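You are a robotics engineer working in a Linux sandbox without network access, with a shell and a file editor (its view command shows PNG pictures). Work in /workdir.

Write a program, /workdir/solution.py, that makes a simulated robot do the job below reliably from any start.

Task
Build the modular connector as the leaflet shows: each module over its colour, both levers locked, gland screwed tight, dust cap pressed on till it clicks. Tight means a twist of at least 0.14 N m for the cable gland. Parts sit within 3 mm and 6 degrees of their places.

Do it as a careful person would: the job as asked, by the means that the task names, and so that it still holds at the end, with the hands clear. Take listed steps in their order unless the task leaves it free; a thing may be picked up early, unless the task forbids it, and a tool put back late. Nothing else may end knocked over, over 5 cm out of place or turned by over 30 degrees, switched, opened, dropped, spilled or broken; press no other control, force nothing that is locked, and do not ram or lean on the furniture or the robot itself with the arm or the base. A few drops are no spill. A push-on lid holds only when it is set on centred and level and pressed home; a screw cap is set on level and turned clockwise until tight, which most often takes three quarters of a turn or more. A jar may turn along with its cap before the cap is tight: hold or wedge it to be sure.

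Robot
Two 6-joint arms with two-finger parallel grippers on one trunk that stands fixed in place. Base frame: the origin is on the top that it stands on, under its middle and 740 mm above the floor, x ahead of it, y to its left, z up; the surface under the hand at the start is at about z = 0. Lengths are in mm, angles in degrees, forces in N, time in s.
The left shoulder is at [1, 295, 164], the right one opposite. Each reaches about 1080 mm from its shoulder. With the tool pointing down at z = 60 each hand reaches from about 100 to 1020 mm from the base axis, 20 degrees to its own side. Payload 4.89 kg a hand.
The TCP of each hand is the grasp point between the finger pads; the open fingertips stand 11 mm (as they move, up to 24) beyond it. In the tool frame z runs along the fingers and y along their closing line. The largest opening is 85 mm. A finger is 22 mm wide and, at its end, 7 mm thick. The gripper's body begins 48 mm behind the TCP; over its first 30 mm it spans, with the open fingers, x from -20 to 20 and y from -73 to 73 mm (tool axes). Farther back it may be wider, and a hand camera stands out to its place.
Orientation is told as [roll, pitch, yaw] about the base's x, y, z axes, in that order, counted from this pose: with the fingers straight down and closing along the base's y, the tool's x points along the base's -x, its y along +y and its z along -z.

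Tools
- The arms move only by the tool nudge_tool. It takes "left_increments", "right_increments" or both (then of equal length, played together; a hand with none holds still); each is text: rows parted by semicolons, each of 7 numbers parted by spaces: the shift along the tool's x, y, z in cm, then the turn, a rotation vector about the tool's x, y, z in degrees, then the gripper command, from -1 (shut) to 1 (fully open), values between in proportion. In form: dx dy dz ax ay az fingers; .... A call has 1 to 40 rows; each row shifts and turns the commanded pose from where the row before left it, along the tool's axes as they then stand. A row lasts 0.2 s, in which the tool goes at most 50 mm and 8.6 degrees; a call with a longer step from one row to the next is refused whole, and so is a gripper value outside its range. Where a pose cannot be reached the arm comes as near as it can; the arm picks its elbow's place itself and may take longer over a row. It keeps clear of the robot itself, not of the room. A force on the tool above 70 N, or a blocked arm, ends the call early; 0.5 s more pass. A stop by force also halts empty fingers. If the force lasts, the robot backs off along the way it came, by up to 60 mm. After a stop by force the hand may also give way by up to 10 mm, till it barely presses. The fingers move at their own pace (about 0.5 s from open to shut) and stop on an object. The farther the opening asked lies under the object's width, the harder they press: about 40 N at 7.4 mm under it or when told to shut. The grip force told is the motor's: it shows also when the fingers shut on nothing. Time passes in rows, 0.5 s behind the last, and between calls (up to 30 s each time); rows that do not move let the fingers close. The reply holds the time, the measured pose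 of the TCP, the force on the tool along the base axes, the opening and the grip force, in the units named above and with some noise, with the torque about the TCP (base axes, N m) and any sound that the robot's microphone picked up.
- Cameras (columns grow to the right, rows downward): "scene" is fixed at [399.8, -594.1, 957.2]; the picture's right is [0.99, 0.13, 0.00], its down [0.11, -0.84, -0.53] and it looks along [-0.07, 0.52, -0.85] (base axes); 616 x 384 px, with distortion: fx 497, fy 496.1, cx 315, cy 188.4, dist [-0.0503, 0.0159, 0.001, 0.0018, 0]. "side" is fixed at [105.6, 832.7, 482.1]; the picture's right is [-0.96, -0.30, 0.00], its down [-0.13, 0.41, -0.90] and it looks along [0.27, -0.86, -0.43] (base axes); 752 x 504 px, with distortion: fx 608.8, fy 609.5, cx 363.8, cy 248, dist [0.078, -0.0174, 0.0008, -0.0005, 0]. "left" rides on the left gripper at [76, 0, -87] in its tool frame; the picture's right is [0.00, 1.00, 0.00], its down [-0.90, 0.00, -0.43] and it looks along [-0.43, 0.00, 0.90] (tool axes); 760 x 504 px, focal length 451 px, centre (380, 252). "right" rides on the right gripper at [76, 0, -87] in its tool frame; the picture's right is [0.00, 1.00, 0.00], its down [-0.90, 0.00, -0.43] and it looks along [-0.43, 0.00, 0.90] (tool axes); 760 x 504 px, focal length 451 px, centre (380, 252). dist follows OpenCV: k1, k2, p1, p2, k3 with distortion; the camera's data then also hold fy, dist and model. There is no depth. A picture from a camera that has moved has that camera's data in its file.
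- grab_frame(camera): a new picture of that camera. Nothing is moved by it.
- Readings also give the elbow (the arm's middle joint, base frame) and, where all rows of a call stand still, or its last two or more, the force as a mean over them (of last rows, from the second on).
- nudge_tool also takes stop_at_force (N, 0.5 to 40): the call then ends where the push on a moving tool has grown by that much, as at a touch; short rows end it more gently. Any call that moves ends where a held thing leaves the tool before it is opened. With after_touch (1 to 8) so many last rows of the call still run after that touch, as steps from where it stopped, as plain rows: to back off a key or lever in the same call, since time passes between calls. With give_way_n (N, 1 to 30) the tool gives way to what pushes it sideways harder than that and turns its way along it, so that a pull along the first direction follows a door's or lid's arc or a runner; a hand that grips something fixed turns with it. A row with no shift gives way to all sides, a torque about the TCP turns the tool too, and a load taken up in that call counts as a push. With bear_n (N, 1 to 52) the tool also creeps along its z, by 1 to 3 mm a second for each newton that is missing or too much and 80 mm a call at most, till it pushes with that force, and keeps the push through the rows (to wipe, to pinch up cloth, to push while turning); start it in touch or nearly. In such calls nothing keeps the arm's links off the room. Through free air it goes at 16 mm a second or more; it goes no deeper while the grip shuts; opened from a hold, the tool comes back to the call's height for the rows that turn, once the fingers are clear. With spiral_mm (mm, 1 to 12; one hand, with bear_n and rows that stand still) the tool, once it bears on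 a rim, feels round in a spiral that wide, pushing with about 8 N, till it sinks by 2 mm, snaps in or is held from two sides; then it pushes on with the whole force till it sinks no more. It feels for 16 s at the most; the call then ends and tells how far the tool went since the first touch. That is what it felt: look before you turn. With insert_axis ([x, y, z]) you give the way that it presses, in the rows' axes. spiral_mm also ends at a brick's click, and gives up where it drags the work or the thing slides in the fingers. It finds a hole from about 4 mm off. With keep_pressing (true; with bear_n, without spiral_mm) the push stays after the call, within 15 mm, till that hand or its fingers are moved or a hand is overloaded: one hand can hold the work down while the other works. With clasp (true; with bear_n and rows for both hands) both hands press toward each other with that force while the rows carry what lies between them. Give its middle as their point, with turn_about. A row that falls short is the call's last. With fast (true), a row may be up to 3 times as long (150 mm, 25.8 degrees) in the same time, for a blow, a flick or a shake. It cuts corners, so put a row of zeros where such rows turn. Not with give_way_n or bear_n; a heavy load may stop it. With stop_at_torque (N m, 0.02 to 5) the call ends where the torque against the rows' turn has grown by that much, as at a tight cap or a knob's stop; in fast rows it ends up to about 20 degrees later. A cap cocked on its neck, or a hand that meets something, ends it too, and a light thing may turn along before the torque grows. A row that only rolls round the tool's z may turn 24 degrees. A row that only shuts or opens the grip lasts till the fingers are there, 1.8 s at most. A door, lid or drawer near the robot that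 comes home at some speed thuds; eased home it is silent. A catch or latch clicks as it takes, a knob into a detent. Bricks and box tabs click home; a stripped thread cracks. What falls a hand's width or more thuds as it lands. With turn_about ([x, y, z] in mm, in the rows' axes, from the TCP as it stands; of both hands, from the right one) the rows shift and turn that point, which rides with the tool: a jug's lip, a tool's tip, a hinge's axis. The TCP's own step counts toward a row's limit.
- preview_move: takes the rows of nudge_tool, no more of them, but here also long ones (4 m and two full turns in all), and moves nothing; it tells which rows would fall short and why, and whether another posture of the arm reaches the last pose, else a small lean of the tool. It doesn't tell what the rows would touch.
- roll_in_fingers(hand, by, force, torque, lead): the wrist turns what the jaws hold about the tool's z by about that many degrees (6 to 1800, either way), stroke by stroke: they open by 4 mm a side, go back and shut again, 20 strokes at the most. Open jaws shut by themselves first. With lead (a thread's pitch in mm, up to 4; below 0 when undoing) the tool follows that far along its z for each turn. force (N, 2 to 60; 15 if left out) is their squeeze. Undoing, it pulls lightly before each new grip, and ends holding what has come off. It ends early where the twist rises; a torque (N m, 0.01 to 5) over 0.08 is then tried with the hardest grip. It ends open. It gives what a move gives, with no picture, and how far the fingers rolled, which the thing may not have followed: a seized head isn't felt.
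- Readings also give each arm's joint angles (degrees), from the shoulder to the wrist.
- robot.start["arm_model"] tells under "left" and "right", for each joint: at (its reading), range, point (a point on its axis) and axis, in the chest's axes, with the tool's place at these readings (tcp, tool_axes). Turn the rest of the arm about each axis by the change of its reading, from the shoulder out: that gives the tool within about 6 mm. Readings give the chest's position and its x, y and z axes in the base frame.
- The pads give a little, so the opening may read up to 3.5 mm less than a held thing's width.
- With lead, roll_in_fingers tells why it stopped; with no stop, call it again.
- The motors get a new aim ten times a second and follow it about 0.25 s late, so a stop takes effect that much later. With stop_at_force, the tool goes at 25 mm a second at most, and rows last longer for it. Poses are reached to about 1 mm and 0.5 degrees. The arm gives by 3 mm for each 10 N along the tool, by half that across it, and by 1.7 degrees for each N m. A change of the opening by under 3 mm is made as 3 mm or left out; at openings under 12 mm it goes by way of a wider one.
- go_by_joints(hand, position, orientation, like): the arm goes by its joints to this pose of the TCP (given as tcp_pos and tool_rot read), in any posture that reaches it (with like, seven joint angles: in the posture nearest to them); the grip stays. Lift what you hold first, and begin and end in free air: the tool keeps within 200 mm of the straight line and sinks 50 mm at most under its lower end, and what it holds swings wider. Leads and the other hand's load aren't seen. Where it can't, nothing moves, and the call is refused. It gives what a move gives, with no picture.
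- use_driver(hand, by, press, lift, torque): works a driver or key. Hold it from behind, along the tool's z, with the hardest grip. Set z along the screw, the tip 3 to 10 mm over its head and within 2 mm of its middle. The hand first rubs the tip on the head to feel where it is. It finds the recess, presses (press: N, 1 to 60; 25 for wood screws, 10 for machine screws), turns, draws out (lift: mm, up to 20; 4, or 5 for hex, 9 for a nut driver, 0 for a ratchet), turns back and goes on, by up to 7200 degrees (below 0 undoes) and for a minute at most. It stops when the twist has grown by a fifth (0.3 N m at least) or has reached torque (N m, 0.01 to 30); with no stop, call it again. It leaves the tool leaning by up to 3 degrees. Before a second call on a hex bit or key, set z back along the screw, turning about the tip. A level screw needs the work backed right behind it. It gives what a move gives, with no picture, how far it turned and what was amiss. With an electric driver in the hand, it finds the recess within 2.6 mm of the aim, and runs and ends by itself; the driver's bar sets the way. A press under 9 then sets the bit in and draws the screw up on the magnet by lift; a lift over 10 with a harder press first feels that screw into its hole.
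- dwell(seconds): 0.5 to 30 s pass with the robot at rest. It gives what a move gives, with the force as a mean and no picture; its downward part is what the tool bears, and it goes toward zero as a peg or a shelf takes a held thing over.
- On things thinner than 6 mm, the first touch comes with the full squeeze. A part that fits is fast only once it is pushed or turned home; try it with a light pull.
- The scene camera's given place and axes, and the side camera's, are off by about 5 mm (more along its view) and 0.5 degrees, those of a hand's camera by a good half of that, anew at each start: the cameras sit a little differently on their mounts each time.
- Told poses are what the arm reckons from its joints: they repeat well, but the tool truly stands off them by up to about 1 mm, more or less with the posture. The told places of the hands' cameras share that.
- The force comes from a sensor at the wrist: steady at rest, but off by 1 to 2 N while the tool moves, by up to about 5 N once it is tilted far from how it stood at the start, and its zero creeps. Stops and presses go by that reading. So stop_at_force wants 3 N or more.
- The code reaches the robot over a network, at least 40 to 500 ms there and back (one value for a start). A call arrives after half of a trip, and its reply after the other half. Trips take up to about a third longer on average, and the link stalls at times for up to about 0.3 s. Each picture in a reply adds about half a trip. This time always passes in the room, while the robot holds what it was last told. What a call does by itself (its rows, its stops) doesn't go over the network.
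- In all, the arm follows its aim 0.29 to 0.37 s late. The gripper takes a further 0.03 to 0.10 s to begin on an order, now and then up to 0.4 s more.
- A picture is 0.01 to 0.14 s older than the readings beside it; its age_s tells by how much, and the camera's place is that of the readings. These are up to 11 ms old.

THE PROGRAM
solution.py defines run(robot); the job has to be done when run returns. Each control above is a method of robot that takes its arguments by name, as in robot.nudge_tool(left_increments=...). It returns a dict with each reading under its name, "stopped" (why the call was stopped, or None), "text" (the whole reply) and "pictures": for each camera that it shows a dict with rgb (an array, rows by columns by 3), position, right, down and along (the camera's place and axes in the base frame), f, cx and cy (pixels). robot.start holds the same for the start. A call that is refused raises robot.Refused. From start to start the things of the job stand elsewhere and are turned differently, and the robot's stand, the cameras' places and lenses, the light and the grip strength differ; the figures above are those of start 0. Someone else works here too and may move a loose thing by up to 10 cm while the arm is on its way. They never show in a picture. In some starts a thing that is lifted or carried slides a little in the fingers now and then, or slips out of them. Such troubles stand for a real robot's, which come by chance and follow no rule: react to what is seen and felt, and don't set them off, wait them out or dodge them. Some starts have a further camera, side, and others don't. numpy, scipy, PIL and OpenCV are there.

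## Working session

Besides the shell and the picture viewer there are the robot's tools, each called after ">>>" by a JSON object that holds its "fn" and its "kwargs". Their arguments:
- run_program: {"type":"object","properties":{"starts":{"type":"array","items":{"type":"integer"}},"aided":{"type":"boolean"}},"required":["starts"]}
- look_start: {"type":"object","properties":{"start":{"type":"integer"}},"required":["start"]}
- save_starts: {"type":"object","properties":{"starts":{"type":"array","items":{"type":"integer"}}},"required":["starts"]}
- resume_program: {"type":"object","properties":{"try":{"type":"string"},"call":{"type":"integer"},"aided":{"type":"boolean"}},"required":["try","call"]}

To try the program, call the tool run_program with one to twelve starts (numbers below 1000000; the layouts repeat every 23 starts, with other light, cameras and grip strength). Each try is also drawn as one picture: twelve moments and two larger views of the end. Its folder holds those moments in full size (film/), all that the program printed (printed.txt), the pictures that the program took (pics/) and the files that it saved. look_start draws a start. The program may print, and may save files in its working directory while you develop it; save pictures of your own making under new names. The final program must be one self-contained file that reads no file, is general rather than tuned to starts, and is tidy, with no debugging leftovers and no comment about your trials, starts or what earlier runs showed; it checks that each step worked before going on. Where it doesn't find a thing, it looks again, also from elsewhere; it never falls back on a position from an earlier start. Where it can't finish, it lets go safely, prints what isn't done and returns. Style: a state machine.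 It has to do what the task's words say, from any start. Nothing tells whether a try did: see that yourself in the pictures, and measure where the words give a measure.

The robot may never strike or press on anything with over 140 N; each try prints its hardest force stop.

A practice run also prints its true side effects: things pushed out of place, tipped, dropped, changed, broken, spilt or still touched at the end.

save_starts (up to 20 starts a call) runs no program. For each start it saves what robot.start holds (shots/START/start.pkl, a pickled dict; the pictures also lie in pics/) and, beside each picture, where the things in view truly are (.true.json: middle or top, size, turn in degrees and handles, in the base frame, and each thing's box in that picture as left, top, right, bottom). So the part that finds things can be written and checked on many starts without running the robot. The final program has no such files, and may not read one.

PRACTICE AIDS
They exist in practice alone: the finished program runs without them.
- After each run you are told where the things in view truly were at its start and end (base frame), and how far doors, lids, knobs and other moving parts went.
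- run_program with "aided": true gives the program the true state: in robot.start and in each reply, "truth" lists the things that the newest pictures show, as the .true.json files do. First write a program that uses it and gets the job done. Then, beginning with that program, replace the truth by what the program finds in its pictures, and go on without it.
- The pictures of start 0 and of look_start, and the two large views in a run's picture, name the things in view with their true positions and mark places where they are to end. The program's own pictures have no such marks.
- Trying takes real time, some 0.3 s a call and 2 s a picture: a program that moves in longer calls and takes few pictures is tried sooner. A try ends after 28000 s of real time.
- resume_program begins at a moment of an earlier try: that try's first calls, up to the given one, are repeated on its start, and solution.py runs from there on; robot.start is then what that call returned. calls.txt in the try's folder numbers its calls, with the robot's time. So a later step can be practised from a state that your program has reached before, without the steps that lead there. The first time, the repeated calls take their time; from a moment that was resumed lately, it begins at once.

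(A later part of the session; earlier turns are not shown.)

```bash
cd /workdir && sed -n 1,420p src/e_job.py
```

```text
# ---------------------------------------------------------------- the job

BENCH = (90, 590, -595, 595)
# The bench's top, and the room behind it that is left to the cartons and to the leaning leaflet.
OFF_LIMITS = np.array([box(2000, 2000, -100, -1), box(400, 400, 0, 152, 790, -478), box(400, 400, 0, 152, 790, 505)])
LEAFLET = np.array([pose(ry=36) @ box(200, 460, 0, 330, x=100)])
LEAFLET_NEAR, LEAFLET_FAR = 520, 565
SURVEY_PLACES = ((420, -250), (290, -250), (290, 0), (420, 0), (420, 250), (290, 250))
SURVEY_SHIFTS = ((0, 0), (-40, 70), (40, -70))
HEADING = -47
CONVINCING, FAIR, FAINT = 0.55, 0.45, 0.33
ATTEMPTS = 5
SETBACKS = 9
STEP_LIMIT = 400
TIGHT = 0.24


class State(Enum):
    START = auto()
    STUDY_BASE = auto()
    FIND_PARTS = auto()
    NEXT = auto()
    SHIFT_BASE = auto()
    READ_LABEL = auto()
    LOCATE = auto()
    SEARCH = auto()
    FETCH = auto()
    GRASP = auto()
    AIM = auto()
    FIND_BASE = auto()
    INSERT = auto()
    RELEASE = auto()
    VERIFY = auto()
    LOCK_LEVER = auto()
    TIGHTEN = auto()
    PRESS_CAP = auto()
    FINISH = auto()
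    RECOVER = auto()
    GIVE_UP = auto()
    DONE = auto()


class Job:
    """Each state is the method of its name and returns the next state. A Setback leads to RECOVER."""

    def __init__(self, robot):
        self.robot = robot
        readings = dict(robot.start)
        self.left, self.right = Hand(robot, readings, "left"), Hand(robot, readings, "right")
        self.hand = self.right
        self.base = self.holder = None
        self.heading = HEADING
        self.parts, self.seated, self.locked = leaflet_parts(), [], []
        self.label_read = False
        self.due = self.part = None  # the part whose turn it is, and the one being handled
        self.grip = self.hold = self.hold_as_seen = None
        self.overview, self.failed_grips = [], []
        self.attempts = self.setbacks = 0
        self.trouble = ""

    def run(self):
        state, steps = State.START, 0
        while state is not State.DONE:
            steps += 1
            if steps == STEP_LIMIT:
                state, self.trouble = State.GIVE_UP, "it takes too long"
            try:
                state = getattr(self, state.name.lower())()
            except (Setback, self.robot.Refused) as setback:
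                self.trouble = str(setback)
                state = State.DONE if state is State.GIVE_UP else State.RECOVER

    # ------------------------------------------------------------ what is known of the bench

    def has(self, shape):
        return any(part.shape is shape for part in self.seated)

    def assembly_solids(self):
        return np.concatenate([RIM.solids] + [part.seat @ part.shape.solids for part in self.seated])

    def assembly(self):
        """The base with what is on it, known by the edges that show best from above."""
        marks, face, colour = [RIM.edges], BASE.face, BASE.colour
        for part in self.seated:
            edges = moved(part.shape.edges, part.seat)
            if part.shape in (FRAME, HOOD):
                marks, face, colour = [edges], carry(part.seat, part.shape.face), part.shape.colour
            elif part.shape in MODULES.values():
                marks.append(edges[edges[:, GROUP] == 1])
            elif part.shape is GLAND:
                marks.append(edges)
        return Shape(joined(*marks), self.assembly_solids(), face, colour)

    @property
    def loose(self):
        """The other parts that still wait, as far as their places are known."""
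        return [part for part in self.parts if part not in self.seated and part is not self.part and part.pose is not None]

    def obstacles(self, with_base=True):
        """What stands on the bench, apart from the part in hand."""
        boxes = [self.holder @ HOLDER.solids]
        if with_base:
            boxes += [self.base @ FOOTPRINT, self.base @ self.assembly_solids()]
        boxes += [part.rest @ GASKET_REST for part in self.parts if part.shape is GASKET and part.rest is not None]
        return np.concatenate(boxes + [part.solids for part in self.loose])

    def neighbours(self, place):
        """The parts that lie on the bench near that place of the part in hand."""
        room = place @ grown(self.part.posture.shape.solids, 90)
        return [other for other in self.loose if not other.posture.foot and collide(room, other.solids)]

    def workable(self, base):
        """Whether each arm has room for its work on a base that stands there."""
        rollers = carry(base, [roller(end, LEVER_OPEN) for end in (-1, 1)])
        return base[0, 3] > 205 and not any(cramped(x, y, 268) for x, y, _ in rollers)

    def clear(self, hand, place, opening, leaflet=LEAFLET_FAR):
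        """Whether the hand keeps off the bench, the things on it, and a leaflet that begins that far ahead."""
        obstacles = np.concatenate([OFF_LIMITS, pose(leaflet) @ LEAFLET, self.obstacles()])
        return not collide(hand.boxes(place, opening + 2), obstacles)

    def handy(self, hand, place, opening):
        """Whether the hand can come to that place and leave it with room to spare."""
        return hand.at_ease(place, at_height(place, self.height)) and all(
            self.clear(hand, place @ pose(z=-back), opening, LEAFLET_NEAR) for back in (0, 25, 45))

    def free_spots(self, hand, posture, near):
        """Poses with room for the part and for its next grip, the roomy and near ones first."""
        part, obstacles, grip = self.part, self.obstacles(), posture.grips[0]
        if part is not self.due:
            obstacles = np.concatenate([obstacles, grown(self.due.solids, 60)])
        places = [place for place in product(range(160, 461, 20), range(-320, 321, 20)) if not cramped(*place)]
        change = 60 if posture is part.posture else 0  # as it lies now it is of no use
        places.sort(key=lambda place: abs(norm(near[:2, 3] - place) - change))
        turns = sorted(range(-180, 180, 30), key=lambda turn: abs(abs(turn) - change))
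        taker = self.other(hand) if posture is part.upright and hand.name not in part.arms else hand
        for margin, (x, y), turn in product((45, 20), places, turns):
            spot = pose(x, y, rz=yaw_of(near) + turn)
            if not collide(spot @ grown(posture.shape.solids, margin), obstacles) and self.handy(taker, spot @ grip.tool, grip.opening):
                yield spot

    def set_downs(self, hand, posture, hold, opening, near):
        """Ways to set the part down in that posture: its pose then, and the tool's."""
        part = self.part
        held = posture.own @ inv(part.posture.own) @ inv(hold)
        if held[2, 2] > -0.2 or posture.foot and part.rest is None:
            return
        if posture.foot:
            places = (part.rest @ pose(rz=turn) for turn in range(0, 360, 15 if part.shape.round else 180))
        else:
            places = self.free_spots(hand, posture, near)
        for spot in places:
            if self.handy(hand, pose(z=10 if posture.foot else 0) @ spot @ held, opening):
                yield spot, spot @ held

    @property
    def top(self):
        return max(carry(solid, CUBE)[:, 2].max() for solid in self.assembly_solids())

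    @property
    def height(self):
        """At this height the tool carries any part over everything on the bench."""
        return max(self.top, *(part.posture.headroom for part in self.parts)) + 75

    # ------------------------------------------------------------ looking

    def other(self, hand):
        return self.left if hand is self.right else self.right

    def hands_for(self, place):
        """Both hands, with the one first that gets to the place more easily or is at work already."""
        def strain(hand):
            span = hand.span(*place[:2, 3])
            return np.inf if span < 285 else abs(span - 500) - 80 * (hand is self.hand)

        return sorted((self.left, self.right), key=strain)

    def use(self, hand):
        other = self.other(hand)
        if not other.parked:
            other.stand_by(self.height)
            if hand.parked:
                hand.stand_by(self.height)
            other.park()
        self.hand = hand

    def ready(self, hand):
        self.use(hand)
        if not hand.calibrated:
            self.learn_camera(hand)

    def survey(self, shift):
        self.use(self.hand)
        self.overview = []
        for x, y in SURVEY_PLACES[::-self.hand.side]:
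            place = tool(x + shift[0], y + shift[1], 270, 0, -20)
            if self.hand.route(place, 235):
                self.hand.travel(place, 235)
                self.overview.append(self.hand.look())
        if not self.overview:
            raise Setback("the arm cannot get over the bench")

    def spot(self, views, shape, foot=0.0, area=BENCH):
        merit, place = find(views, shape, area, foot, 0 if shape.round else self.heading)[0]
        return place if merit > CONVINCING else None

    def seek(self, look_for):
        """Surveys the bench, from changing places, till look_for finds something in the views."""
        for shift in SURVEY_SHIFTS:
            self.survey(shift)
            place = look_for(self.overview)
            if place is not None:
                return place
        raise Setback("it is nowhere to be seen")

    def spot_base(self, views, area=BENCH):
        return self.spot(views, self.assembly() if self.seated else BASE, area=area)

    def spot_holder(self, views):
        """The holder, with its x toward the bush."""
        holder = self.spot(views, HOLDER)
        if holder is None:
            return None
        return max((holder, holder @ pose(rz=180)), key=lambda way: recognise(views, BUSH, way @ IN_HOLDER[BUSH])[0])

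    def traces(self, part, views, area, heading):
        """How and where the views may show a part that has gone astray, best first: merit, posture and pose."""
        obstacles, traces = self.obstacles(), []
        for posture in part.postures:
            for merit, place in find(views, posture.shape, area, posture.foot, heading):
                sighting = sight(views, posture.shape, place)
                off_its_rest = posture.foot and part.rest is not None and norm((place - part.rest)[:2, 3]) > 12
                taken = not posture.foot and part.shape is not GASKET and collide(place @ box(4, 4, 0, 60)[None], obstacles)
                if not off_its_rest and not taken:
                    likely = 1.15 if part.shape.round and posture is not part.upright else 1
                    traces.append((likely * np.sqrt(merit * sighting.found), posture, sighting.pose))
        return sorted(traces, key=lambda trace: -trace[0])

    def guesses(self):
        """Places at which to look closely: where the part was, and then what surveys suggest."""
        yield from (place for place in (self.part.pose, self.part.rest) if place is not None)
        for shift in SURVEY_SHIFTS:
            self.survey(shift)
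            tried = []
            for merit, _, place in self.traces(self.part, self.overview, BENCH, self.heading):
                if merit > 0.2 and len(tried) < 3 and all(norm((place - other)[:2, 3]) > 35 for other in tried):
                    tried.append(place)
                    yield place

    def close_views(self, place):
        x, y = place[:2, 3]
        hand = self.hands_for(place)[0]
        self.ready(hand)
        hand.opening, views = 85, []
        for z, yaw in product((110, 200), (90, 0, -90, 180)):
            vantage = tool(x, y, z + 70 * self.part.long, yaw, -20) @ pose(x=-15)
            if len(views) < 3 and self.clear(hand, vantage, 85) and hand.route(vantage, self.height):
                hand.travel(vantage, self.height)
                views.append(hand.look())
        return views

    def check_neighbours(self, views, place):
        """A falling part may have knocked small ones aside or over."""
        for other in self.neighbours(place):
            if not other.long and recognise(views, other.posture.shape, other.pose)[0] < CONVINCING:
                known, other.pose = (CONVINCING, other.posture, other.pose), None
                _, other.posture, other.pose = best_of(known, *self.traces(other, views, around(known[2], 60), self.heading))

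    def sight_part(self, part, view):
        """The exact place of a waiting part, if it is where it was last seen."""
        shape = part.shape
        if shape in IN_HOLDER and part.pose[2, 3] < 10:
            holder = inv(IN_HOLDER[shape])
            shape = Shape(grouped([moved(HOLDER.edges[HOLDER.edges[:, GROUP] == 1], holder)], [moved(BUSH.edges, holder @ IN_HOLDER[BUSH])]),
                          holder @ np.concatenate([HOLDER.solids, IN_HOLDER[BUSH] @ BUSH.solids]))
        sighting = sight([view], shape, part.pose, reaches=(9, 6, 4, 2.5, 2))
        return sighting.pose if sighting.found > FAIR and sighting.seen > 0.5 else None

    def sight_base(self, view):
        """Renews the base's place; false if the view does not show it where it was."""
        sighting = max((sight([view], self.assembly(), self.base, (10, 10, 0, 0, 0, 1), reaches)
                        for reaches in ((6, 4, 2.5, 2), (20, 14, 9, 6, 4, 2.5, 2))), key=lambda sighting: sighting.found)
        if sighting.found < FAIR or sighting.doubt > 0.4:
            return False
        self.base, self.heading = sighting.pose, yaw_of(sighting.pose)
        return True

    def calibrations(self, hand, views):
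        """Fits of the camera's place to these views, begun with the camera nearer to the bench or farther from it."""
        for depth in (0, 6, -6):
            hand.mount = CAMERA @ pose(z=depth)
            places = {view: self.spot_base([view], around(self.base, 100)) for view in views}
            places = {view: place for view, place in places.items() if place is not None}
            if len(places) > 2:
                yield calibrate(hand.mount, places, self.assembly(), self.base)
        hand.mount = CAMERA

    def learn_camera(self, hand):
        """Views of the assembly from all sides tell how the camera really sits on the hand."""
        views, turn = [], 180 * (hand is self.right)
        for x, y, z, yaw in ((0, 0, 135, turn), (0, 60, 160, turn), (0, 0, 200, 90), (0, 0, 135, 90),
                             (0, 0, 135, turn - 180), (0, 0, 135, -90)):
            vantage = self.base @ tool(x, y, z, yaw)
            if hand.route(vantage, self.height):
                hand.travel(vantage, self.height)
                views.append(hand.look())
        fits = [(mount, sighting) for mount, sighting in self.calibrations(hand, views) if sighting.found > 0.7]
        if not fits:
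            raise Setback("the views of the base do not agree")
        hand.mount, sighting = max(fits, key=lambda fitted: fitted[1].found)
        hand.calibrated = True
        self.base, self.heading = sighting.pose, yaw_of(sighting.pose)

    def label_colours(self):
        """The modules' colours along the side of the base that faces the camera, if the label is there."""
        self.hand.travel(self.base @ tool(0, -10, 110, 90, 20), self.height)
        view = self.hand.look()
        patches = [view.colours(carry(self.base, spots((x - 3, x, x + 3), [-25.2], 26))) for x in SLOTS]
        if not all(len(patch) for patch in patches):
            return None
        colours = np.array([np.median(patch, axis=0) for patch in patches]).clip(0)
        colours *= sum(MODULES["white"].colour) / colours.sum(1).max()
        agreement = np.array([likeness(colours, shape.colour) for shape in MODULES.values()]).T
        slots, choice = linear_sum_assignment(agreement, maximize=True)
        return [list(MODULES)[number] for number in choice] if np.median(agreement[slots, choice]) > 0.4 else None

    # ------------------------------------------------------------ states: getting ready

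    def start(self):
        for hand in (self.left, self.right):
            hand.go(at_height(hand.pose, 400), tool(400, hand.side * 230, 400))
        self.left.park()
        return State.STUDY_BASE

    def study_base(self):
        self.base = self.seek(self.spot_base)
        self.learn_camera(self.right)
        return State.FIND_PARTS

    def find_parts(self):
        self.holder = self.spot_holder(self.overview)
        if self.holder is None:
            self.holder = self.seek(self.spot_holder)
        for part in self.parts:
            if part.shape in IN_HOLDER:
                part.pose = self.holder @ IN_HOLDER[part.shape]
            else:
                part.pose = self.spot(self.overview, part.shape, part.upright.foot)
            part.rest = part.pose if part.upright.foot else None
        return State.NEXT

    def next(self):
        self.part = None
        if len(self.locked) < 2 and not self.workable(self.base) and self.setbacks < 3:
            return State.SHIFT_BASE
        if not self.label_read:
            return State.READ_LABEL
        if self.has(HOOD) and len(self.locked) < 2:
            return State.LOCK_LEVER
        if len(self.seated) == len(self.parts):
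            return State.FINISH
        self.due = self.part = self.parts[len(self.seated)]
        return State.LOCATE

    def read_label(self):
        """Puts the modules in the order of the colours, which stand on one side of the base only."""
        self.use(self.right)
        colours = self.label_colours()
        if not colours:
            self.base = self.base @ pose(rz=180)
            self.heading = yaw_of(self.base)
            raise Setback("the colours on the base cannot be read")
        modules = {part.shape: part for part in self.parts}
        for number, (colour, x) in enumerate(zip(colours, SLOTS), FIRST_MODULE):
            self.parts[number] = modules[MODULES[colour]]
            self.parts[number].seat = pose(x, 0, 30)
        self.label_read = True
        return self.step_done()

    def base_shift(self):
        """The shortest free slide after which the arms can work on the base, and it no longer bars the way to the part."""
        obstacles, rooms = self.obstacles(with_base=False), [NOTHING]
        if self.part is not None:
            rooms = [self.hand.boxes(self.part.pose @ grip.tool, grip.opening + 2) for grip in self.part.posture.grips]
            rooms = [room for room in rooms if not collide(room, obstacles)]
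        solids = grown(np.concatenate([FOOTPRINT, self.assembly_solids()]), 4)
        for x, y in sorted(product(range(-100, 101, 10), repeat=2), key=norm):
            way = np.array([pose(share * x, share * y) @ self.base for share in (0.4, 0.8, 1.1)])
            if self.workable(way[1]) and any(not collide(way[1] @ solids, room) for room in rooms):
                if x == y == 0:
                    return None
                if not collide(way @ FOOTPRINT, obstacles):
                    return pose(x, y)
        return None

    def shift_base(self):
        self.count_attempt("the base stays in the way")
        shift = self.base_shift()
        if shift is None:
            raise Setback("there is no room for the base")
        hand = self.left if self.base[1, 3] < 0 else self.right
        self.ready(hand)
        self.part = None
        obstacles = self.obstacles(with_base=False)
        for grip in (grip for x in (0, -30, 30) for grip in grips(50, 66, max(14, self.top - 60), (0, 180), x=x)):
            place = self.base @ grip.tool
            if not collide(hand.boxes(place, grip.opening), obstacles) and hand.route(place, self.height, shift @ place):
                self.slide_base(grip, shift)
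                return State.NEXT
        raise Setback("no hand can get at the base")

    def slide_base(self, grip, shift):
        hand = self.hand
        hand.opening = grip.opening
        hand.travel(pose(z=110) @ self.base @ grip.tool, self.height)
        if not self.sight_base(hand.look()):
            raise Setback("the base is not where it was")
        hand.grip_from_above(self.base @ grip.tool, 0)
```

```bash
cd /workdir && sed -n 421,820p src/e_job.py; cat dev/hook.py
```

```text
        hand.go(shift @ hand.pose, step=5, stop_at_force=15)
        self.base = at_height(hand.pose @ inv(grip.tool), 0)
        self.base = with_yaw(self.base, yaw_of(self.base))
        hand.let_go(grip.opening)

    def find_base(self):
        """Looks for a base that is no longer where it was."""
        self.count_attempt("the base cannot be seen well enough")
        self.hand.go(at_height(self.hand.pose, 250))
        self.base = self.seek(self.spot_base)
        self.heading = yaw_of(self.base)
        return State.AIM if self.hand.holding else State.NEXT

    def count_attempt(self, trouble):
        self.attempts += 1
        if self.attempts > ATTEMPTS:
            raise Setback(trouble)

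    def step_done(self):
        self.attempts = self.setbacks = 0
        return State.NEXT

    # ------------------------------------------------------------ states: fitting one part

    def choose(self, hand, choice, leaflet=LEAFLET_FAR):
        """Takes up the first of the grips that the hand can make and that has not just failed; false if there is none."""
        for grip in choice:
            place = self.part.pose @ grip.tool
            if not among(place, self.failed_grips, 6) and self.clear(hand, place, grip.opening, leaflet):
                self.ready(hand)
                if hand.route(pose(z=110) @ place, self.height, place):
                    self.grip = grip
                    return True
        return False

    def locate(self):
        part = self.part
        if part.pose is None or part.posture is not part.upright:
            return State.FETCH if part.pose is not None and part.posture.steady else State.SEARCH
        hands = [hand for hand in (self.hand, self.other(self.hand)) if hand.name in part.arms]
        return State.GRASP if any(self.choose(hand, part.fitting) for hand in hands) else State.FETCH

    def search(self):
        """Finds out where and how a part rests that has been moved or has fallen."""
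        part, best = self.part, (0, None, None)
        for guess in self.guesses():
            views = self.close_views(guess)
            if views:
                self.check_neighbours(views, guess)
                best = best_of(best, *self.traces(part, views, around(guess, 110 if part.long else 45), yaw_of(guess)))
            if best[0] > CONVINCING:
                break
        if best[0] < FAINT:
            raise Setback("it is nowhere to be seen")
        _, posture, place = best
        if posture is part.posture is part.upright and part.pose is not None and norm((place - part.pose)[:2, 3]) < 5:
            posture = part.askew
        part.posture, part.pose = posture, place
        return State.NEXT if part.posture is part.upright else State.FETCH

    def take(self):
        """Grips the part, after a look from high and one from near if it stands upright. False if it has been moved."""
        part, hand, grip = self.part, self.hand, self.grip
        hand.opening = grip.opening
        hand.travel(pose(z=110 + 10 * self.attempts) @ part.pose @ grip.tool, self.height)
        for near in (False, True) if part.posture is part.upright else ():
            if near:
                hand.go(pose(z=40 + 7 * self.attempts) @ part.pose @ grip.tool, step=30)
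            place = self.sight_part(part, hand.look())
            if place is None:
                return False
            part.pose = place
        place, part.pose = part.pose @ grip.tool, None
        squeeze = part.squeeze if part.posture is part.upright else 0
        self.failed_grips = [*self.failed_grips[-1:], place]
        hand.grip_from_above(place, squeeze)
        error = inv(hand.pose) @ place
        if not squeeze and not max(1, grip.width - 3.5) < hand.width < grip.width + 5.5:
            raise Setback("the fingers missed it")
        self.failed_grips = []
        # The jaws bring a part to their middle and turn it square to them.
        self.hold, hand.holding = pose(error[0, 3], 0, error[2, 3], ry=rotvec(error)[1]) @ inv(grip.tool), True
        return True

    def fetch(self):
        """Sets a part down so that it can be gripped for its seat, or a step nearer to that. Else the base or a neighbour has to make room."""
        self.count_attempt("no hand can get at it")
        part, resting = self.part, self.part.pose
        leaflets = LEAFLET_NEAR, max(LEAFLET_FAR, resting[0, 3] + 30)
        for leaflet, posture, hand, turn in product(leaflets, part.next_postures, self.hands_for(resting), part.posture.turns):
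            part.pose = resting @ pose(rz=turn)
            useful = (grip for grip in part.posture.grips if any(self.set_downs(hand, posture, inv(grip.tool), grip.opening, resting)))
            if self.choose(hand, useful, leaflet):
                if not self.take():
                    return State.SEARCH
                hand.lift(self.height - hand.pose[2, 3])
                self.put_down()
                return State.NEXT
        if self.base_shift() is not None:
            return State.SHIFT_BASE
        neighbours = self.neighbours(resting)
        if not neighbours:
            part.pose = None
            raise Setback("no hand can get at it")
        self.part = min(neighbours, key=lambda other: norm((other.pose - part.pose)[:2, 3]) - 45 * other.long)
        return State.FETCH

    def put_down(self):
        """Where it touches down too early, the place is changed twice at most; after that the part itself must hang low."""
        part, hand, early_touches, tried = self.part, self.hand, 0, []
        for posture in part.next_postures:
            for spot, place in islice(self.set_downs(hand, posture, self.hold, self.grip.opening, hand.pose @ self.hold), 150):
                if among(place, tried, 50):
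                    continue
                tried.append(place)
                height = 28 if posture.foot else 50
                above, away = pose(z=height) @ place, place @ pose(z=-45)
                if not hand.route(above, self.height, place, away, pose(z=60) @ away):
                    continue
                hand.travel(above, self.height)
                if posture.foot:
                    hand.settle(above, carry(inv(place), [spot[:3, 3]]))
                hand.lower(height + 4)
                if posture.foot and hand.pose[2, 3] > place[2, 3] + 13:
                    hand.press(8, rows=0, spiral_mm=2.5, insert_axis=hand.down)
                    hand.ease()
                elif not posture.foot and hand.pose[2, 3] > place[2, 3] + 8 and early_touches < 2:
                    early_touches += 1
                    continue
                hand.let_go(hand.width + 14)
                part.posture, part.pose = posture, part.rest if posture.foot else spot
                return
        raise Setback("there is no free place for it")

    def sight_held(self, view, hold, slack):
        shape = self.part.shape
        if shape is GASKET:
            shape = Shape(moved(shape.edges, np.diag([1, self.hand.width / self.grip.width, 1, 1])), NOTHING)
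        return sight([view], shape, view.tool @ hold, slack, (5, 3, 2))

    def follow_slide(self, view):
        """Corrects the hold by what the part has slid in the fingers since it was last seen there."""
        part, hand = self.part, self.hand
        if part.shape is PIN:
            return
        slack = (2, 0.3, 3, 0.3, 3, 0.3) if part.long else (0, 0, 3, 0, 0, 0)
        sightings = [self.sight_held(view, pose(z=slide) @ self.hold_as_seen, slack) for slide in (0, 3, 6, 9, 12)]
        best = max(sightings, key=lambda sighting: sighting.found)
        if part.shape is GASKET and best.found < 0.4:
            hand.holding = False
            raise Setback("it slipped out of the fingers")
        if best.found > CONVINCING:
            as_seen = inv(view.tool) @ best.pose
            self.hold, self.hold_as_seen = as_seen @ inv(self.hold_as_seen) @ self.hold, as_seen

    def grasp(self):
        part, hand = self.part, self.hand
        if not self.take():
            self.count_attempt("it is never where it was seen")
            return State.SEARCH
        slack = (5, 1, 0.5, 0, 0, 0) if part.shape.round else (5, 1, 5, 1, 5, 1)
        self.hold_as_seen = inv(hand.pose) @ self.sight_held(hand.look(), self.hold, slack).pose
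        self.attempts, hand.heard = 0, ""
        hand.lift(max(40, self.height - hand.pose[2, 3]))
        return State.AIM

    def seat_of_tool(self):
        """Where the tool is when the part that it holds sits in its place."""
        seat = self.base @ self.part.seat
        if self.part.shape in (GLAND, CAP):
            wound_up = 120 - self.hand.wrist_yaw(tool(*seat[:3, 3]))[1]
            seat = with_yaw(seat, wound_up - yaw_of(inv(self.hold)))
        return seat @ inv(self.hold)

    def aim(self):
        part, hand = self.part, self.hand
        if part.long:
            vantage = at_height(self.base @ pose(y=85) @ inv(self.base) @ self.seat_of_tool(), self.height)
        else:
            vantage = pose(z=max(60, 130 - self.seat_of_tool()[2, 3])) @ self.seat_of_tool() @ pose(x=-30)
        hand.travel(vantage, self.height)
        view = hand.look()
        self.follow_slide(view)
        seen = self.sight_base(view.without(hand.pose @ self.hold @ part.shape.solids))
        return State.INSERT if seen else State.FIND_BASE

    def insert(self):
        part, hand = self.part, self.hand
        above = pose(z=part.hover) @ self.seat_of_tool()
        hand.go(at_height(above, max(hand.pose[2, 3], above[2, 3])), above, step=25)
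        corners = spots((-60, 60) if part.long else [0], [0] if part.shape.round else (-15, 15), part.entry - part.hover)
        hand.settle(above, carry(self.hold, corners))
        if part.shape is GASKET:
            self.follow_slide(hand.look())
            hand.lower(self.gap() - 6, force=4, step=2)
        else:
            hand.lower(part.hover + 4)
            if self.gap() > 1.5:
                self.follow_slide(hand.look())
            if self.stuck():
                hand.press(8, rows=0, spiral_mm=2.5)
                hand.ease()
                self.follow_slide(hand.look())
        if self.stuck():
            hand.go(at_height(hand.pose, above[2, 3]), step=15)
            self.count_attempt("it does not go in")
            return State.AIM
        return State.TIGHTEN if part.shape is GLAND else State.RELEASE

    def gap(self):
        """How high the held part stands over its seat."""
        return (self.hand.pose @ self.hold)[2, 3] - self.part.seat[2, 3]

    def stuck(self):
        return self.gap() > 0.6 * self.part.entry

    def release(self):
        self.hand.let_go(self.grip.opening)
        self.part.pose = self.base @ self.part.seat
        return State.PRESS_CAP if self.part.shape is CAP else State.VERIFY

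    def touch_top(self):
        """Comes down on the part with shut fingers; returns how high it stands over its seat."""
        part, hand = self.part, self.hand
        top = carry(part.seat @ part.shape.solids[-1], [0, 0, 1])[2] + fingertip(0)
        hand.opening = 0
        hand.travel(self.base @ tool(36 if part.shape is HOOD else part.seat[0, 3], 0, top + 25, 90), top + 25)
        hand.lower(32)
        return hand.pose[2, 3] - top

    def sight_seated(self, part):
        """How high the part stands over its seat, or None if no view shows it there."""
        hand = self.hand
        hand.opening = 85
        for shift in (pose(x=-15), pose(-15, 0, -20, rz=-60), pose(x=-20, rz=120)):
            hand.go(at_height(hand.pose, max(140, part.seat[2, 3] + 105)) @ shift)
            view = hand.look()
            others = np.concatenate([NOTHING] + [other.seat @ other.shape.solids for other in self.seated if other is not part])
            if self.sight_base(view):
                sighting = sight([view.without(self.base @ others)], part.shape, self.base @ part.seat,
                                 (0.5, 0.5, 4, 1, 1, 1), (9, 6, 4, 2.5, 2))
                if sighting.found > FAIR:
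                    return sighting.pose[2, 3] - part.seat[2, 3]
        return None

    def verify(self):
        """By sight; where that leaves a doubt, by touch."""
        part = self.part
        self.seated.append(part)
        gap = None if part.shape is PIN else self.sight_seated(part)
        if part.shape is not GASKET and (gap is None or not -3 < gap < 1.5):
            gap = self.touch_top()
            self.hand.lift(30)
        if gap is None or not -5 < gap < 2.5:
            self.seated.pop()
            raise Setback("it is not in its place")
        return self.step_done()

    # ------------------------------------------------------------ states: levers, gland and cap

    def lever_is_up(self, view, end):
        """The dark roller hides the bench where it stands."""
        locked, open_ = (view.colours(carry(self.base, spots((-2, 0, 2), np.linspace(-24, 24, 13), 0) + roller(end, angle)))
                         for angle in (LEVER_LOCKED, LEVER_OPEN))
        return len(locked) > 5 and len(open_) > 5 and np.median(locked[:, 1]) < 0.45 * np.median(open_[:, 1])

    def lock_lever(self):
        """One hand holds the hood down while the other swings a lever up by its roller."""
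        end = -1 if -1 not in self.locked else 1
        on_left = (carry(self.base, [end, 0, 0]) - self.base[:3, 3])[1] > 0
        turner, holder = (self.left, self.right) if on_left else (self.right, self.left)
        for hand in sorted((turner, holder), key=lambda hand: hand.parked):
            hand.stand_by(self.height)
        self.hand, outward = turner, 0 if end < 0 else 180

        def on_roller(angle):
            return self.base @ tool(*roller(end, angle), outward, lean) @ pose(z=6 - fingertip(ROLLER + 3))

        for lean in (15, 12, 9, 6, 3):
            if turner.route(on_roller(LEVER_OPEN) @ pose(ry=-2), self.height, on_roller(LEVER_LOCKED)):
                break
        turner.opening = ROLLER + 12
        turner.travel(on_roller(LEVER_OPEN) @ pose(z=-150), self.height)
        view = turner.look()
        if not self.sight_base(view):
            return State.FIND_BASE
        last = LEVER_LOCKED - 9 if self.lever_is_up(view, end) else LEVER_OPEN

        holder.opening = 0
        on_hood = self.base @ tool(end * 36, 0, 100, outward + 180, 27 - lean) @ pose(z=-fingertip(0))
        holder.travel(on_hood @ pose(z=-12), self.height)
        holder.go(on_hood @ pose(z=6), step=3, stop_at_force=5)
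        holder.press(40, keep_pressing=True, insert_axis=holder.down)

        turner.go(on_roller(last) @ pose(z=-50), step=30)
        turner.go(on_roller(last), step=6, stop_at_force=10)
        if turner.pose[2, 3] > on_roller(last)[2, 3] + 4:
            raise Setback("the fingers do not get to the lever")
        turner.grip(0)
        if turner.width < ROLLER - 5:
            raise Setback("the fingers missed the lever")
        for angle in [angle for angle in (10, 20, 26, 32, 38, 44, 48, 52, 54) if angle > last]:
            reply = turner.go(*map(on_roller, np.linspace(last, angle, 5)[1:]), start=on_roller(last), stop_at_force=30)
            last = angle
            if reply["stopped"] or angle > 46 and norm(turner.read("ft_force")) > 20:
                break
        turner.go(on_roller(LEVER_LOCKED), start=on_roller(last))
        turner.grip(ROLLER + 12)
        holder.go(holder.pose @ pose(z=-60), step=15)
        holder.opening = 85
        holder.stand_by(self.height)
        turner.go(turner.pose @ pose(z=-110), step=25)
        view = turner.look()
        self.sight_base(view)
        if last < LEVER_LOCKED - 3 or not self.lever_is_up(view, end):
            raise Setback("a lever is not locked")
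        self.locked.append(end)
        return self.step_done()

    def tighten(self):
        """Turns the gland stroke by stroke, and bears on it meanwhile so that the base does not turn along."""
        hand, part = self.hand, self.part
        wound_up, zero = hand.pose, hand.twist
        for stroke in range(1, 10):
            hand.press(20, rows=37, turn=6, stop_at_torque=0.13)
            for force in range(20, 40):
                hand.press(force, rows=1, turn=2)
                twist = hand.twist - zero
                if not 0.1 < twist < TIGHT:
                    break
            hand.ease()
            if twist >= TIGHT and self.gap() < -3:
                part.seat = pose(z=89)
                return State.RELEASE
            hand.holding = False
            hand.grip(self.grip.opening)
            hand.go(at_height(wound_up, max(hand.pose[2, 3], wound_up[2, 3] - stroke - 1.5)), turn=23)
            hand.grip(0)
        raise Setback("the gland does not come tight")

    def press_cap(self):
        hand = self.hand
        self.touch_top()
        for force in (20, 30, 40, 50):
            if "snap" not in hand.heard:
                hand.press(force)
        hand.lift(40, step=15)
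        if "snap" not in hand.heard:
            raise Setback("the cap does not click")
        self.part.seat = pose(z=127)
        return State.VERIFY

    # ------------------------------------------------------------ states: the end

    def finish(self):
        self.hand.stand_by(self.height)
        print("The connector is built.")
        return State.DONE

    def free_hands(self):
        """Puts down what is held, and takes both hands up and away from the work."""
        hand, other = self.hand, self.other(self.hand)
        if not hand.holding:
            hand.grip(min(85, hand.width + 12))
        if not other.parked:
            other.let_go(other.opening)
            other.stand_by(self.height)
        hand.go(hand.pose @ pose(z=-30), step=15)
        hand.lift(max(0, self.height - hand.pose[2, 3]))
        self.use(hand)
        if hand.holding:
            self.put_down()

    def recover(self):
        """After every second setback in a row, the base's place is doubted too."""
        self.attempts, self.setbacks = 0, self.setbacks + 1
        if self.setbacks > SETBACKS:
            return State.GIVE_UP
        self.free_hands()
        if self.holder is None:
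            return State.STUDY_BASE
        return State.NEXT if self.setbacks % 2 else State.FIND_BASE

    def give_up(self):
        steps = [part.name for part in self.parts if part not in self.seated] + ["a lever"] * (2 - len(self.locked))
        print(f"Stopped because {self.trouble}. Not done: {', '.join(steps)}.")
        self.free_hands()
        self.hand.stand_by(self.height)
        return State.DONE


def run(robot):
    Job(robot).run()


# ======== development log
import pickle as _pk, traceback as _tb
np.set_printoptions(precision=2,suppress=True,linewidth=200)
_D=dict(n=0,pic=0,truth={},clock=0,job=None)
def _log(*a): print(*a,file=open('log.txt','a'))
def _p6(P): return np.r_[P[:3,3],Rotation.from_matrix(P[:3,:3]).as_euler('xyz',degrees=True)]
class _R:
    def __init__(s,r): s._r=r; s.start=r.start; s.Refused=r.Refused
    def __getattr__(s,k):
        f=getattr(s._r,k)
        def g(**a):
            if _D['n']>_D.get('limit',1800): raise SystemExit('call limit')
            r=f(**a); _D['n']+=1; _D['clock']=r.get('clock',_D['clock'])
            for t in r.get('truth') or []: _D['truth'][t['name']]=t
            if k=='grab_frame': _D['last']=r.get('truth')
            if k=='preview_move' and 'every row is in reach' not in r['text']: _log('     p',_D['n'],len(list(a.values())[0].split(';')),r['text'][:330].replace('\n',' '))
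            if k not in('grab_frame','preview_move'):
                h='left' if 'left_increments' in a or a.get('hand')=='left' else 'right'; o={x:y for x,y in a.items() if 'incr' not in x}
                ex={x:y for x,y in r.items() if not(x.startswith(('left_','right_','chest')) or 'joints allow' in x or 'stopped in' in x or 'stops so far' in x or x in('text','clock','truth','pictures','stopped'))}
                _log('     .',_D['n'],r['clock'],h[0],*(str(r[h+'_'+x]).replace(' ','') for x in('tcp_pos','tool_rot','ft_force')),'T',r[h+'_wrist_torque'][2],'w',r[h+'_gripper_width'],r[h+'_grip_force'],o or '',('STOP '+r['stopped'][:75]) if r['stopped'] else '',('EXTRA '+str(ex)[:300]) if ex else '')
            return r
        return g
_NM={'gasket':'profile gasket','hood':'connector hood',**{c+' module':n+' module' for n,c in zip('power pin air signal control earth'.split(),MODULES)}}
_vi=View.__init__
def _view(s,picture,hand):
    _vi(s,picture,hand); _D['pic']+=1; s.n=_D['pic']; J=_D['job']
    p=dict(picture); p['png']=cv2.imencode('.jpg',p.pop('rgb')[...,::-1],[cv2.IMWRITE_JPEG_QUALITY,97,cv2.IMWRITE_JPEG_SAMPLING_FACTOR,0x111111])[1]
    _pk.dump(dict(n=s.n,call=_D['n'],tag=_D.get('state'),hand=hand.name,pic=p,tool=hand.pose,width=hand.width,truth=_D.get('last'),mount=hand.mount,base=J.base,hold=J.hold,part=J.part and J.part.name,ppose=J.part and J.part.pose,seated=len(J.seated)),open('v.pkl','ab'))
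    t=[t for t in _D.get('last') or [] if J.part and t['name']==_NM.get(J.part.name,J.part.name)]
    _log('   pic',s.n,'call',_D['n'],*(('truth',t[0]['centre'],t[0]['yaw'],'tilt',t[0]['tilt'],'in tool',carry(inv(hand.pose),t[0]['centre']).round(1)) if t else ()))
View.__init__=_view
_sight=sight
def sight(views,shape,guess,*a,**k):
    s=_sight(views,shape,guess,*a,**k); f=_tb.extract_stack(limit=2)[0].name
    if f not in('recognise','traces') and(f!='sight_held' or s.found>.5): _log('   ',f,'#%d'%views[0].n,'d',_p6(inv(guess)@s.pose),'at',_p6(s.pose)[[0,1,2,5]],'seen/found/doubt',np.array([s.seen,s.found,s.doubt]))
    return s
_find=find
def find(*a,**k):
    r=_find(*a,**k); _D['state'].startswith('search') or len(a[0])==1 or _log('    find',[(round(float(m),2),_p6(p)[[0,1,5]].round().tolist()) for m,p in r[:2]]); return r
_tr=Job.traces
def _traces(J,P,*a):
    r=_tr(J,P,*a); _log('    traces' if P is J.part else '    other '+P.name,[(round(float(m),2),P.postures.index(q),_p6(p)[[0,1,5]].round().tolist()) for m,q,p in r[:3]]); return r
Job.traces=_traces
_cal=calibrate
def calibrate(m,views,*a):
    m,s=_cal(m,views,*a); _log('    calibrate',len(views),_p6(inv(CAMERA)@m),np.array([s.seen,s.found])); return m,s
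def _dump(J):
    plain=lambda o,skip:{k:v for k,v in vars(o).items() if k not in skip}
    return dict(job=plain(J,('robot','left','right','hand','parts','seated','part','overview','start','grip','due')),grip=J.grip and vars(J.grip),hand=J.hand.name,part=J.part and J.part.name,seated=[p.name for p in J.seated],
      parts=[dict(name=p.name,pose=p.pose,rest=p.rest,seat=p.seat,pi=(p.postures+[p.askew]).index(p.posture)) for p in J.parts],hands={h.name:plain(h,('robot','readings','random')) for h in(J.left,J.right)})
def _load(J,d):
    vars(J).update(d['job']); J.hand=getattr(J,d['hand'])
    for n,h in d['hands'].items(): vars(getattr(J,n)).update(h)
    by={p.name:p for p in leaflet_parts()}; J.parts=[by[p['name']] for p in d['parts']] or J.parts; J.label_read=d['job'].get('label_read',bool(d['parts']))
    for p,q in zip(J.parts,d['parts']):
        vars(p).update(q); p.posture=(p.postures+[p.askew])[q.get('pi',0)]
        if 'rest' not in q: p.rest=J.holder@IN_HOLDER[p.shape] if p.shape in IN_HOLDER else J.gasket_rest if p.shape is GASKET else None
    J.grip=Grip(**d['grip']) if d.get('grip') else None
    by={p.name:p for p in J.parts}; J.due=J.part=by.get(d['part']); J.seated=[by[n] for n in d['seated']]
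_RESUME=None
def _before(J,name): return name
def _wrap(name):
    f=getattr(Job,name)
    def g(s):
        _D['state']=name+':'+(s.part.name if s.part else ''); _log('STATE',_D['state'],'call',_D['n'],'t',_D['clock'])
        _pk.dump((_D['n'],name,_dump(s)),open('s.pkl','ab'))
        try: return f(s)
        except Exception as e: _log('SETBACK',_D['state'],repr(e)[:300]); raise
    setattr(Job,name,g)
for _s in State:
    if _s is not State.DONE: _wrap(_s.name.lower())
def run(robot):
    _D['job']=J=Job(_R(robot))
    if _RESUME:
        import base64; _D['n'],name,d=_pk.loads(base64.b64decode(_RESUME)); _load(J,d); J.start=lambda:State[_before(J,name).upper()]
    J.run(); _log('END',_D['clock'],_D['n'],_D['pic'])
```

```bash
cd /workdir && cp -r src bak/src_057 && awk 'length>120 {print FILENAME":"FNR": "length}' src/*.py | wc -l; awk 'length>120 {print FILENAME":"FNR": "length": "$0}' src/*.py; cat tmp/ed.py; cat dev/x6.py; python3 -m black --version; python3 -m pyflakes --version
```

```text
44
src/b_vision.py:226: 125:             return np.concatenate([((view.pixels(carry(placing(trial[:count], view), swollen(match["edges"], trial[count:])))
src/b_vision.py:245: 122:     numbers, *quality = fit(views, shape, lambda numbers, view: inv(view.camera) @ guess @ pose(*numbers), slack, reaches)
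src/b_vision.py:250: 122:     """The camera's true place on the hand. Places tells, for several views of one thing, where each by itself puts it."""
src/b_vision.py:257: 130:         ends = [carry(view.camera @ placing(numbers, view) - place, shape.face[[0, -1]])[:, :2] for view, place in places.items()]
src/b_vision.py:322: 124:     """From 0 to 1: how much of what lies round a thing is green bench, and how little of it looks like the thing's face."""
src/b_vision.py:324: 132:     alike = (likeness(colours, shape.colour, shape.gloss) > 0.4) & (norm(colours - face, axis=1) < norm(colours - view.mat, axis=1))
src/b_vision.py:336: 133:                 merit = sighting.found * np.median(likeness(colours, shape.colour, shape.gloss)) ** 0.5 * min(1, sighting.seen + 0.2)
src/c_parts.py:44: 129:                np.array([box(69, 25, 0, 22), box(103, 31, 0, 4)]), spots((-31, -8, 0, 8, 31), (-9, 0, 9), 22.3), (219, 211, 191))
src/c_parts.py:49: 133: GASKET = Shape(grouped([outline(140.9, 49.9, 5.6, GREENER, corner=5, side=-1), outline(140.9, 49.9, 0.9, GREENER, corner=5, side=1)],
src/c_parts.py:54: 121: HOOD = Shape(grouped([outline(141.3, 50.2, 54, -REDDER, corner=6)], [outline(132.3, 41.1, 58, ANY, corner=4, spacing=8)],
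src/c_parts.py:92: 127:     return [Grip(tool(x, y, tips + 11 * abs(np.sin(np.radians(lean))), turn, lean) @ pose(z=-fingertip(width)), width, opening)
src/c_parts.py:111: 139:     edges = np.vstack([outline(end - start, width, z, change, (start + end) / 2, corner=1.2, spacing=2) for start, end, width, z in steps])
src/c_parts.py:115: 121:     solids = np.array([box(end - start - 1, width - 1, 0, z - 0.5, (start + end) / 2) for start, end, width, z in steps])
src/c_parts.py:116: 130:     face = np.vstack([spots(np.linspace(start + 2, end - 2, 4), (-width / 5, 0, width / 5), z) for start, end, width, z in steps])
src/c_parts.py:126: 134:     return Posture(shape, grips(width, width + 13, tips, [180], leans, x) + grips(width, width + 13, tips, (180, 0), (0, -20, -45), x)
src/c_parts.py:137: 146:     flat = fallen(lying_shape([(-17.5, 2.8, 34.6, 14.7), (2.8, 17.5, 38.1, 16.3)], colour, ways=(0, 90, 180, 270)), tipped(35, 8, 88), 38.1, 1, 5)
src/c_parts.py:144: 140:     hollow = Shape(joined(CAP.edges, circle(18.5, 14, REDDER, count=40)), CAP.solids, circle(21, 14, ANY)[:, POINT], CAP.colour, round=True)
src/c_parts.py:167: 133:     shape = lying_shape([(-height / 2, height / 2, width - 1, length)], colour, LESS_RED, gloss=1, rough=2.5, ways=(0, 90, 180, 270))
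src/c_parts.py:170: 133:     choice = grips(width, width + 18, length / 2 - 12, [180], (60, 52, 68), grip_x) + grips(width, width + 18, length - 25, (180, 0))
src/c_parts.py:209: 125:     def __init__(self, name, shape, seat, hover, entry, fitting, spare=(), falls=(), arms=("right",), foot=0.0, squeeze=0.0):
src/c_parts.py:253: 123:         Part("gasket", GASKET, pose(z=34), 54, 36, grips(50, 62, -5, two_ways), falls=[FALLEN_GASKET], foot=8, squeeze=37),
src/c_parts.py:255: 124:         plain("cable gland", GLAND, pose(z=94), 18, 4, 28.2, 50, 18, any_way, falls=[FALLEN_GLAND], arms=("right", "left")),
src/d_hand.py:72: 123:         return carry(target, WRIST) + np.cumsum([[0, 0, 0], 100 * inward / norm(inward), 127 * self.side * across], axis=0)
src/d_hand.py:82: 128:         on_tool = [*gripper_boxes(opening), box(80, 80, -200, -95), box(75, 50, -115, -70, x=60), box(32, 56, -128, -86, x=-53)]
src/d_hand.py:83: 125:         on_arm = [pose(*joint) @ box(size, size, -size / 2, 50) for joint, size in zip(self.joints(target), (100, 100, 180))]
src/d_hand.py:139: 124:         for way in ([up, over], [up, hub, over], [at_height(here, max(here[2, 3], 130)), hub, over], [drawn_in, hub, over]):
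src/d_hand.py:186: 128:         return self.send([[0, 0, 0, 0, 0, turn, self.fingers]] * rows + [[0] * 6 + [self.fingers]] * 3, bear_n=force, **options)
src/e_job.py:99: 123:         return [part for part in self.parts if part not in self.seated and part is not self.part and part.pose is not None]
src/e_job.py:141: 136:             if not collide(spot @ grown(posture.shape.solids, margin), obstacles) and self.handy(taker, spot @ grip.tool, grip.opening):
src/e_job.py:235: 124:                 taken = not posture.foot and part.shape is not GASKET and collide(place @ box(4, 4, 0, 60)[None], obstacles)
src/e_job.py:269: 125:                 _, other.posture, other.pose = best_of(known, *self.traces(other, views, around(known[2], 60), self.heading))
src/e_job.py:276: 141:             shape = Shape(grouped([moved(HOLDER.edges[HOLDER.edges[:, GROUP] == 1], holder)], [moved(BUSH.edges, holder @ IN_HOLDER[BUSH])]),
src/e_job.py:284: 121:                         for reaches in ((6, 4, 2.5, 2), (20, 14, 9, 6, 4, 2.5, 2))), key=lambda sighting: sighting.found)
src/e_job.py:383: 123:         """The shortest free slide after which the arms can work on the base, and it no longer bars the way to the part."""
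src/e_job.py:409: 121:             if not collide(hand.boxes(place, grip.opening), obstacles) and hand.route(place, self.height, shift @ place):
src/e_job.py:446: 122:         """Takes up the first of the grips that the hand can make and that has not just failed; false if there is none."""
src/e_job.py:506: 143:         """Sets a part down so that it can be gripped for its seat, or a step nearer to that. Else the base or a neighbour has to make room."""
src/e_job.py:510: 127:         for leaflet, posture, hand, turn in product(leaflets, part.next_postures, self.hands_for(resting), part.posture.turns):
src/e_job.py:512: 135:             useful = (grip for grip in part.posture.grips if any(self.set_downs(hand, posture, inv(grip.tool), grip.opening, resting)))
src/e_job.py:529: 124:         """Where it touches down too early, the place is changed twice at most; after that the part itself must hang low."""
src/e_job.py:532: 127:             for spot, place in islice(self.set_downs(hand, posture, self.hold, self.grip.opening, hand.pose @ self.hold), 150):
src/e_job.py:611: 121:         corners = spots((-60, 60) if part.long else [0], [0] if part.shape.round else (-15, 15), part.entry - part.hover)
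src/e_job.py:658: 128:             others = np.concatenate([NOTHING] + [other.seat @ other.shape.solids for other in self.seated if other is not part])
src/e_job.py:683: 124:         locked, open_ = (view.colours(carry(self.base, spots((-2, 0, 2), np.linspace(-24, 24, 13), 0) + roller(end, angle)))
def sub(f,a,b):
    f={'a':'src/a_geometry.py','b':'src/b_vision.py','c':'src/c_parts.py','d':'src/d_hand.py','e':'src/e_job.py','h':'dev/hook.py'}.get(f,f)
    s=open(f).read(); assert s.count(a)==1,(f,s.count(a),a); open(f,'w').write(s.replace(a,b))
def between(f,a,b,new):
    f={'a':'src/a_geometry.py','b':'src/b_vision.py','c':'src/c_parts.py','d':'src/d_hand.py','e':'src/e_job.py','h':'dev/hook.py'}.get(f,f)
    s=open(f).read(); i=s.index(a); j=s.index(b,i) if b else len(s); open(f,'w').write(s[:i]+new+s[j:])

# development: drop-and-recover cycles, no assembly. _CYCLE = list of name fragments
_D['limit']=1500; STEP_LIMIT=2000; SETBACKS=3
_C=dict(i=0,dropped=False,rng=None,t=0)
def _cur(J): return next(p for p in J.parts if _CYCLE[_C['i']] in p.name)
def _next(J):
    if _C['i']>=len(_CYCLE): return State.FINISH
    if not J.label_read: return State.READ_LABEL
    J.due=J.part=_cur(J); return State.LOCATE
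def _adv(J,ok):
    _log('RESULT',_cur(J).name,ok,'calls',_D['n']-_C['t']); n=_CYCLE[_C['i']]; _C['i']+=1; _C['dropped']=False; J.setbacks=J.attempts=0
    while ok!='OK' and _C['i']<len(_CYCLE) and _CYCLE[_C['i']]==n: _C['i']+=1
def _aim6(J):
    P,H=J.part,J.hand
    if _C['rng'] is None: _C['rng']=np.random.default_rng(int(abs(J.robot.start['left_tcp_pos'][0]*10+J.robot.start['right_tcp_pos'][1]*7))+_SEED)
    rng=_C['rng']
    if _C['dropped']:
        _adv(J,'OK')
        if _C['i']>=len(_CYCLE) or _cur(J) is not P: J.put_down(); return State.NEXT
    _C['dropped']=True; _C['t']=_D['n']; H.holding=False
    t=rng.uniform(5,40); a=rng.uniform(0,6.28)
    if P.shape is GASKET: t=rng.uniform(0,20)
    elif P.long: t=rng.uniform(0,50); a=rng.choice([0,3.14])+rng.normal(0,.3)
    d=(J.base-H.pose)[:2,3]*max(0,rng.uniform(-.4,.5))+rng.normal(0,3,2)
    H.go(pose(*d)@H.pose); H.go(at_height(H.pose,rng.uniform(100,150))@pose(rx=t*np.cos(a)*.7,ry=t*np.sin(a)*.7),stop_at_force=5); H.opening=H.width+(20 if P.shape is GASKET else 8)
    H.go(pose(*rng.normal(0,8,2),25)@H.pose,H.pose,step=12); _log('DROPPED',P.name); J.setbacks=0
    raise Setback('dropped on purpose')
def _gu(J):
    _adv(J,'FAILED '+J.trouble); J.free_hands(); return State.NEXT
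Job.next=_next; Job.aim=_aim6; Job.give_up=_gu
for _n in ('next','aim','give_up'): _wrap(_n)
def run(robot):
    _D['job']=J=Job(_R(robot)); st=State.START
    if _RESUME:
        import base64; _D['n'],name,d=_pk.loads(base64.b64decode(_RESUME)); _load(J,d); st=State[name.upper()]; _C['dropped']=True
    while st is not State.DONE:
        try: st=getattr(J,st.name.lower())()
        except (Setback,robot.Refused) as e: J.trouble=str(e); st=State.RECOVER
    _log('END',_D['clock'],_D['n'],_D['pic'])
python3.13: No module named black
python3.13: No module named pyflakes
```

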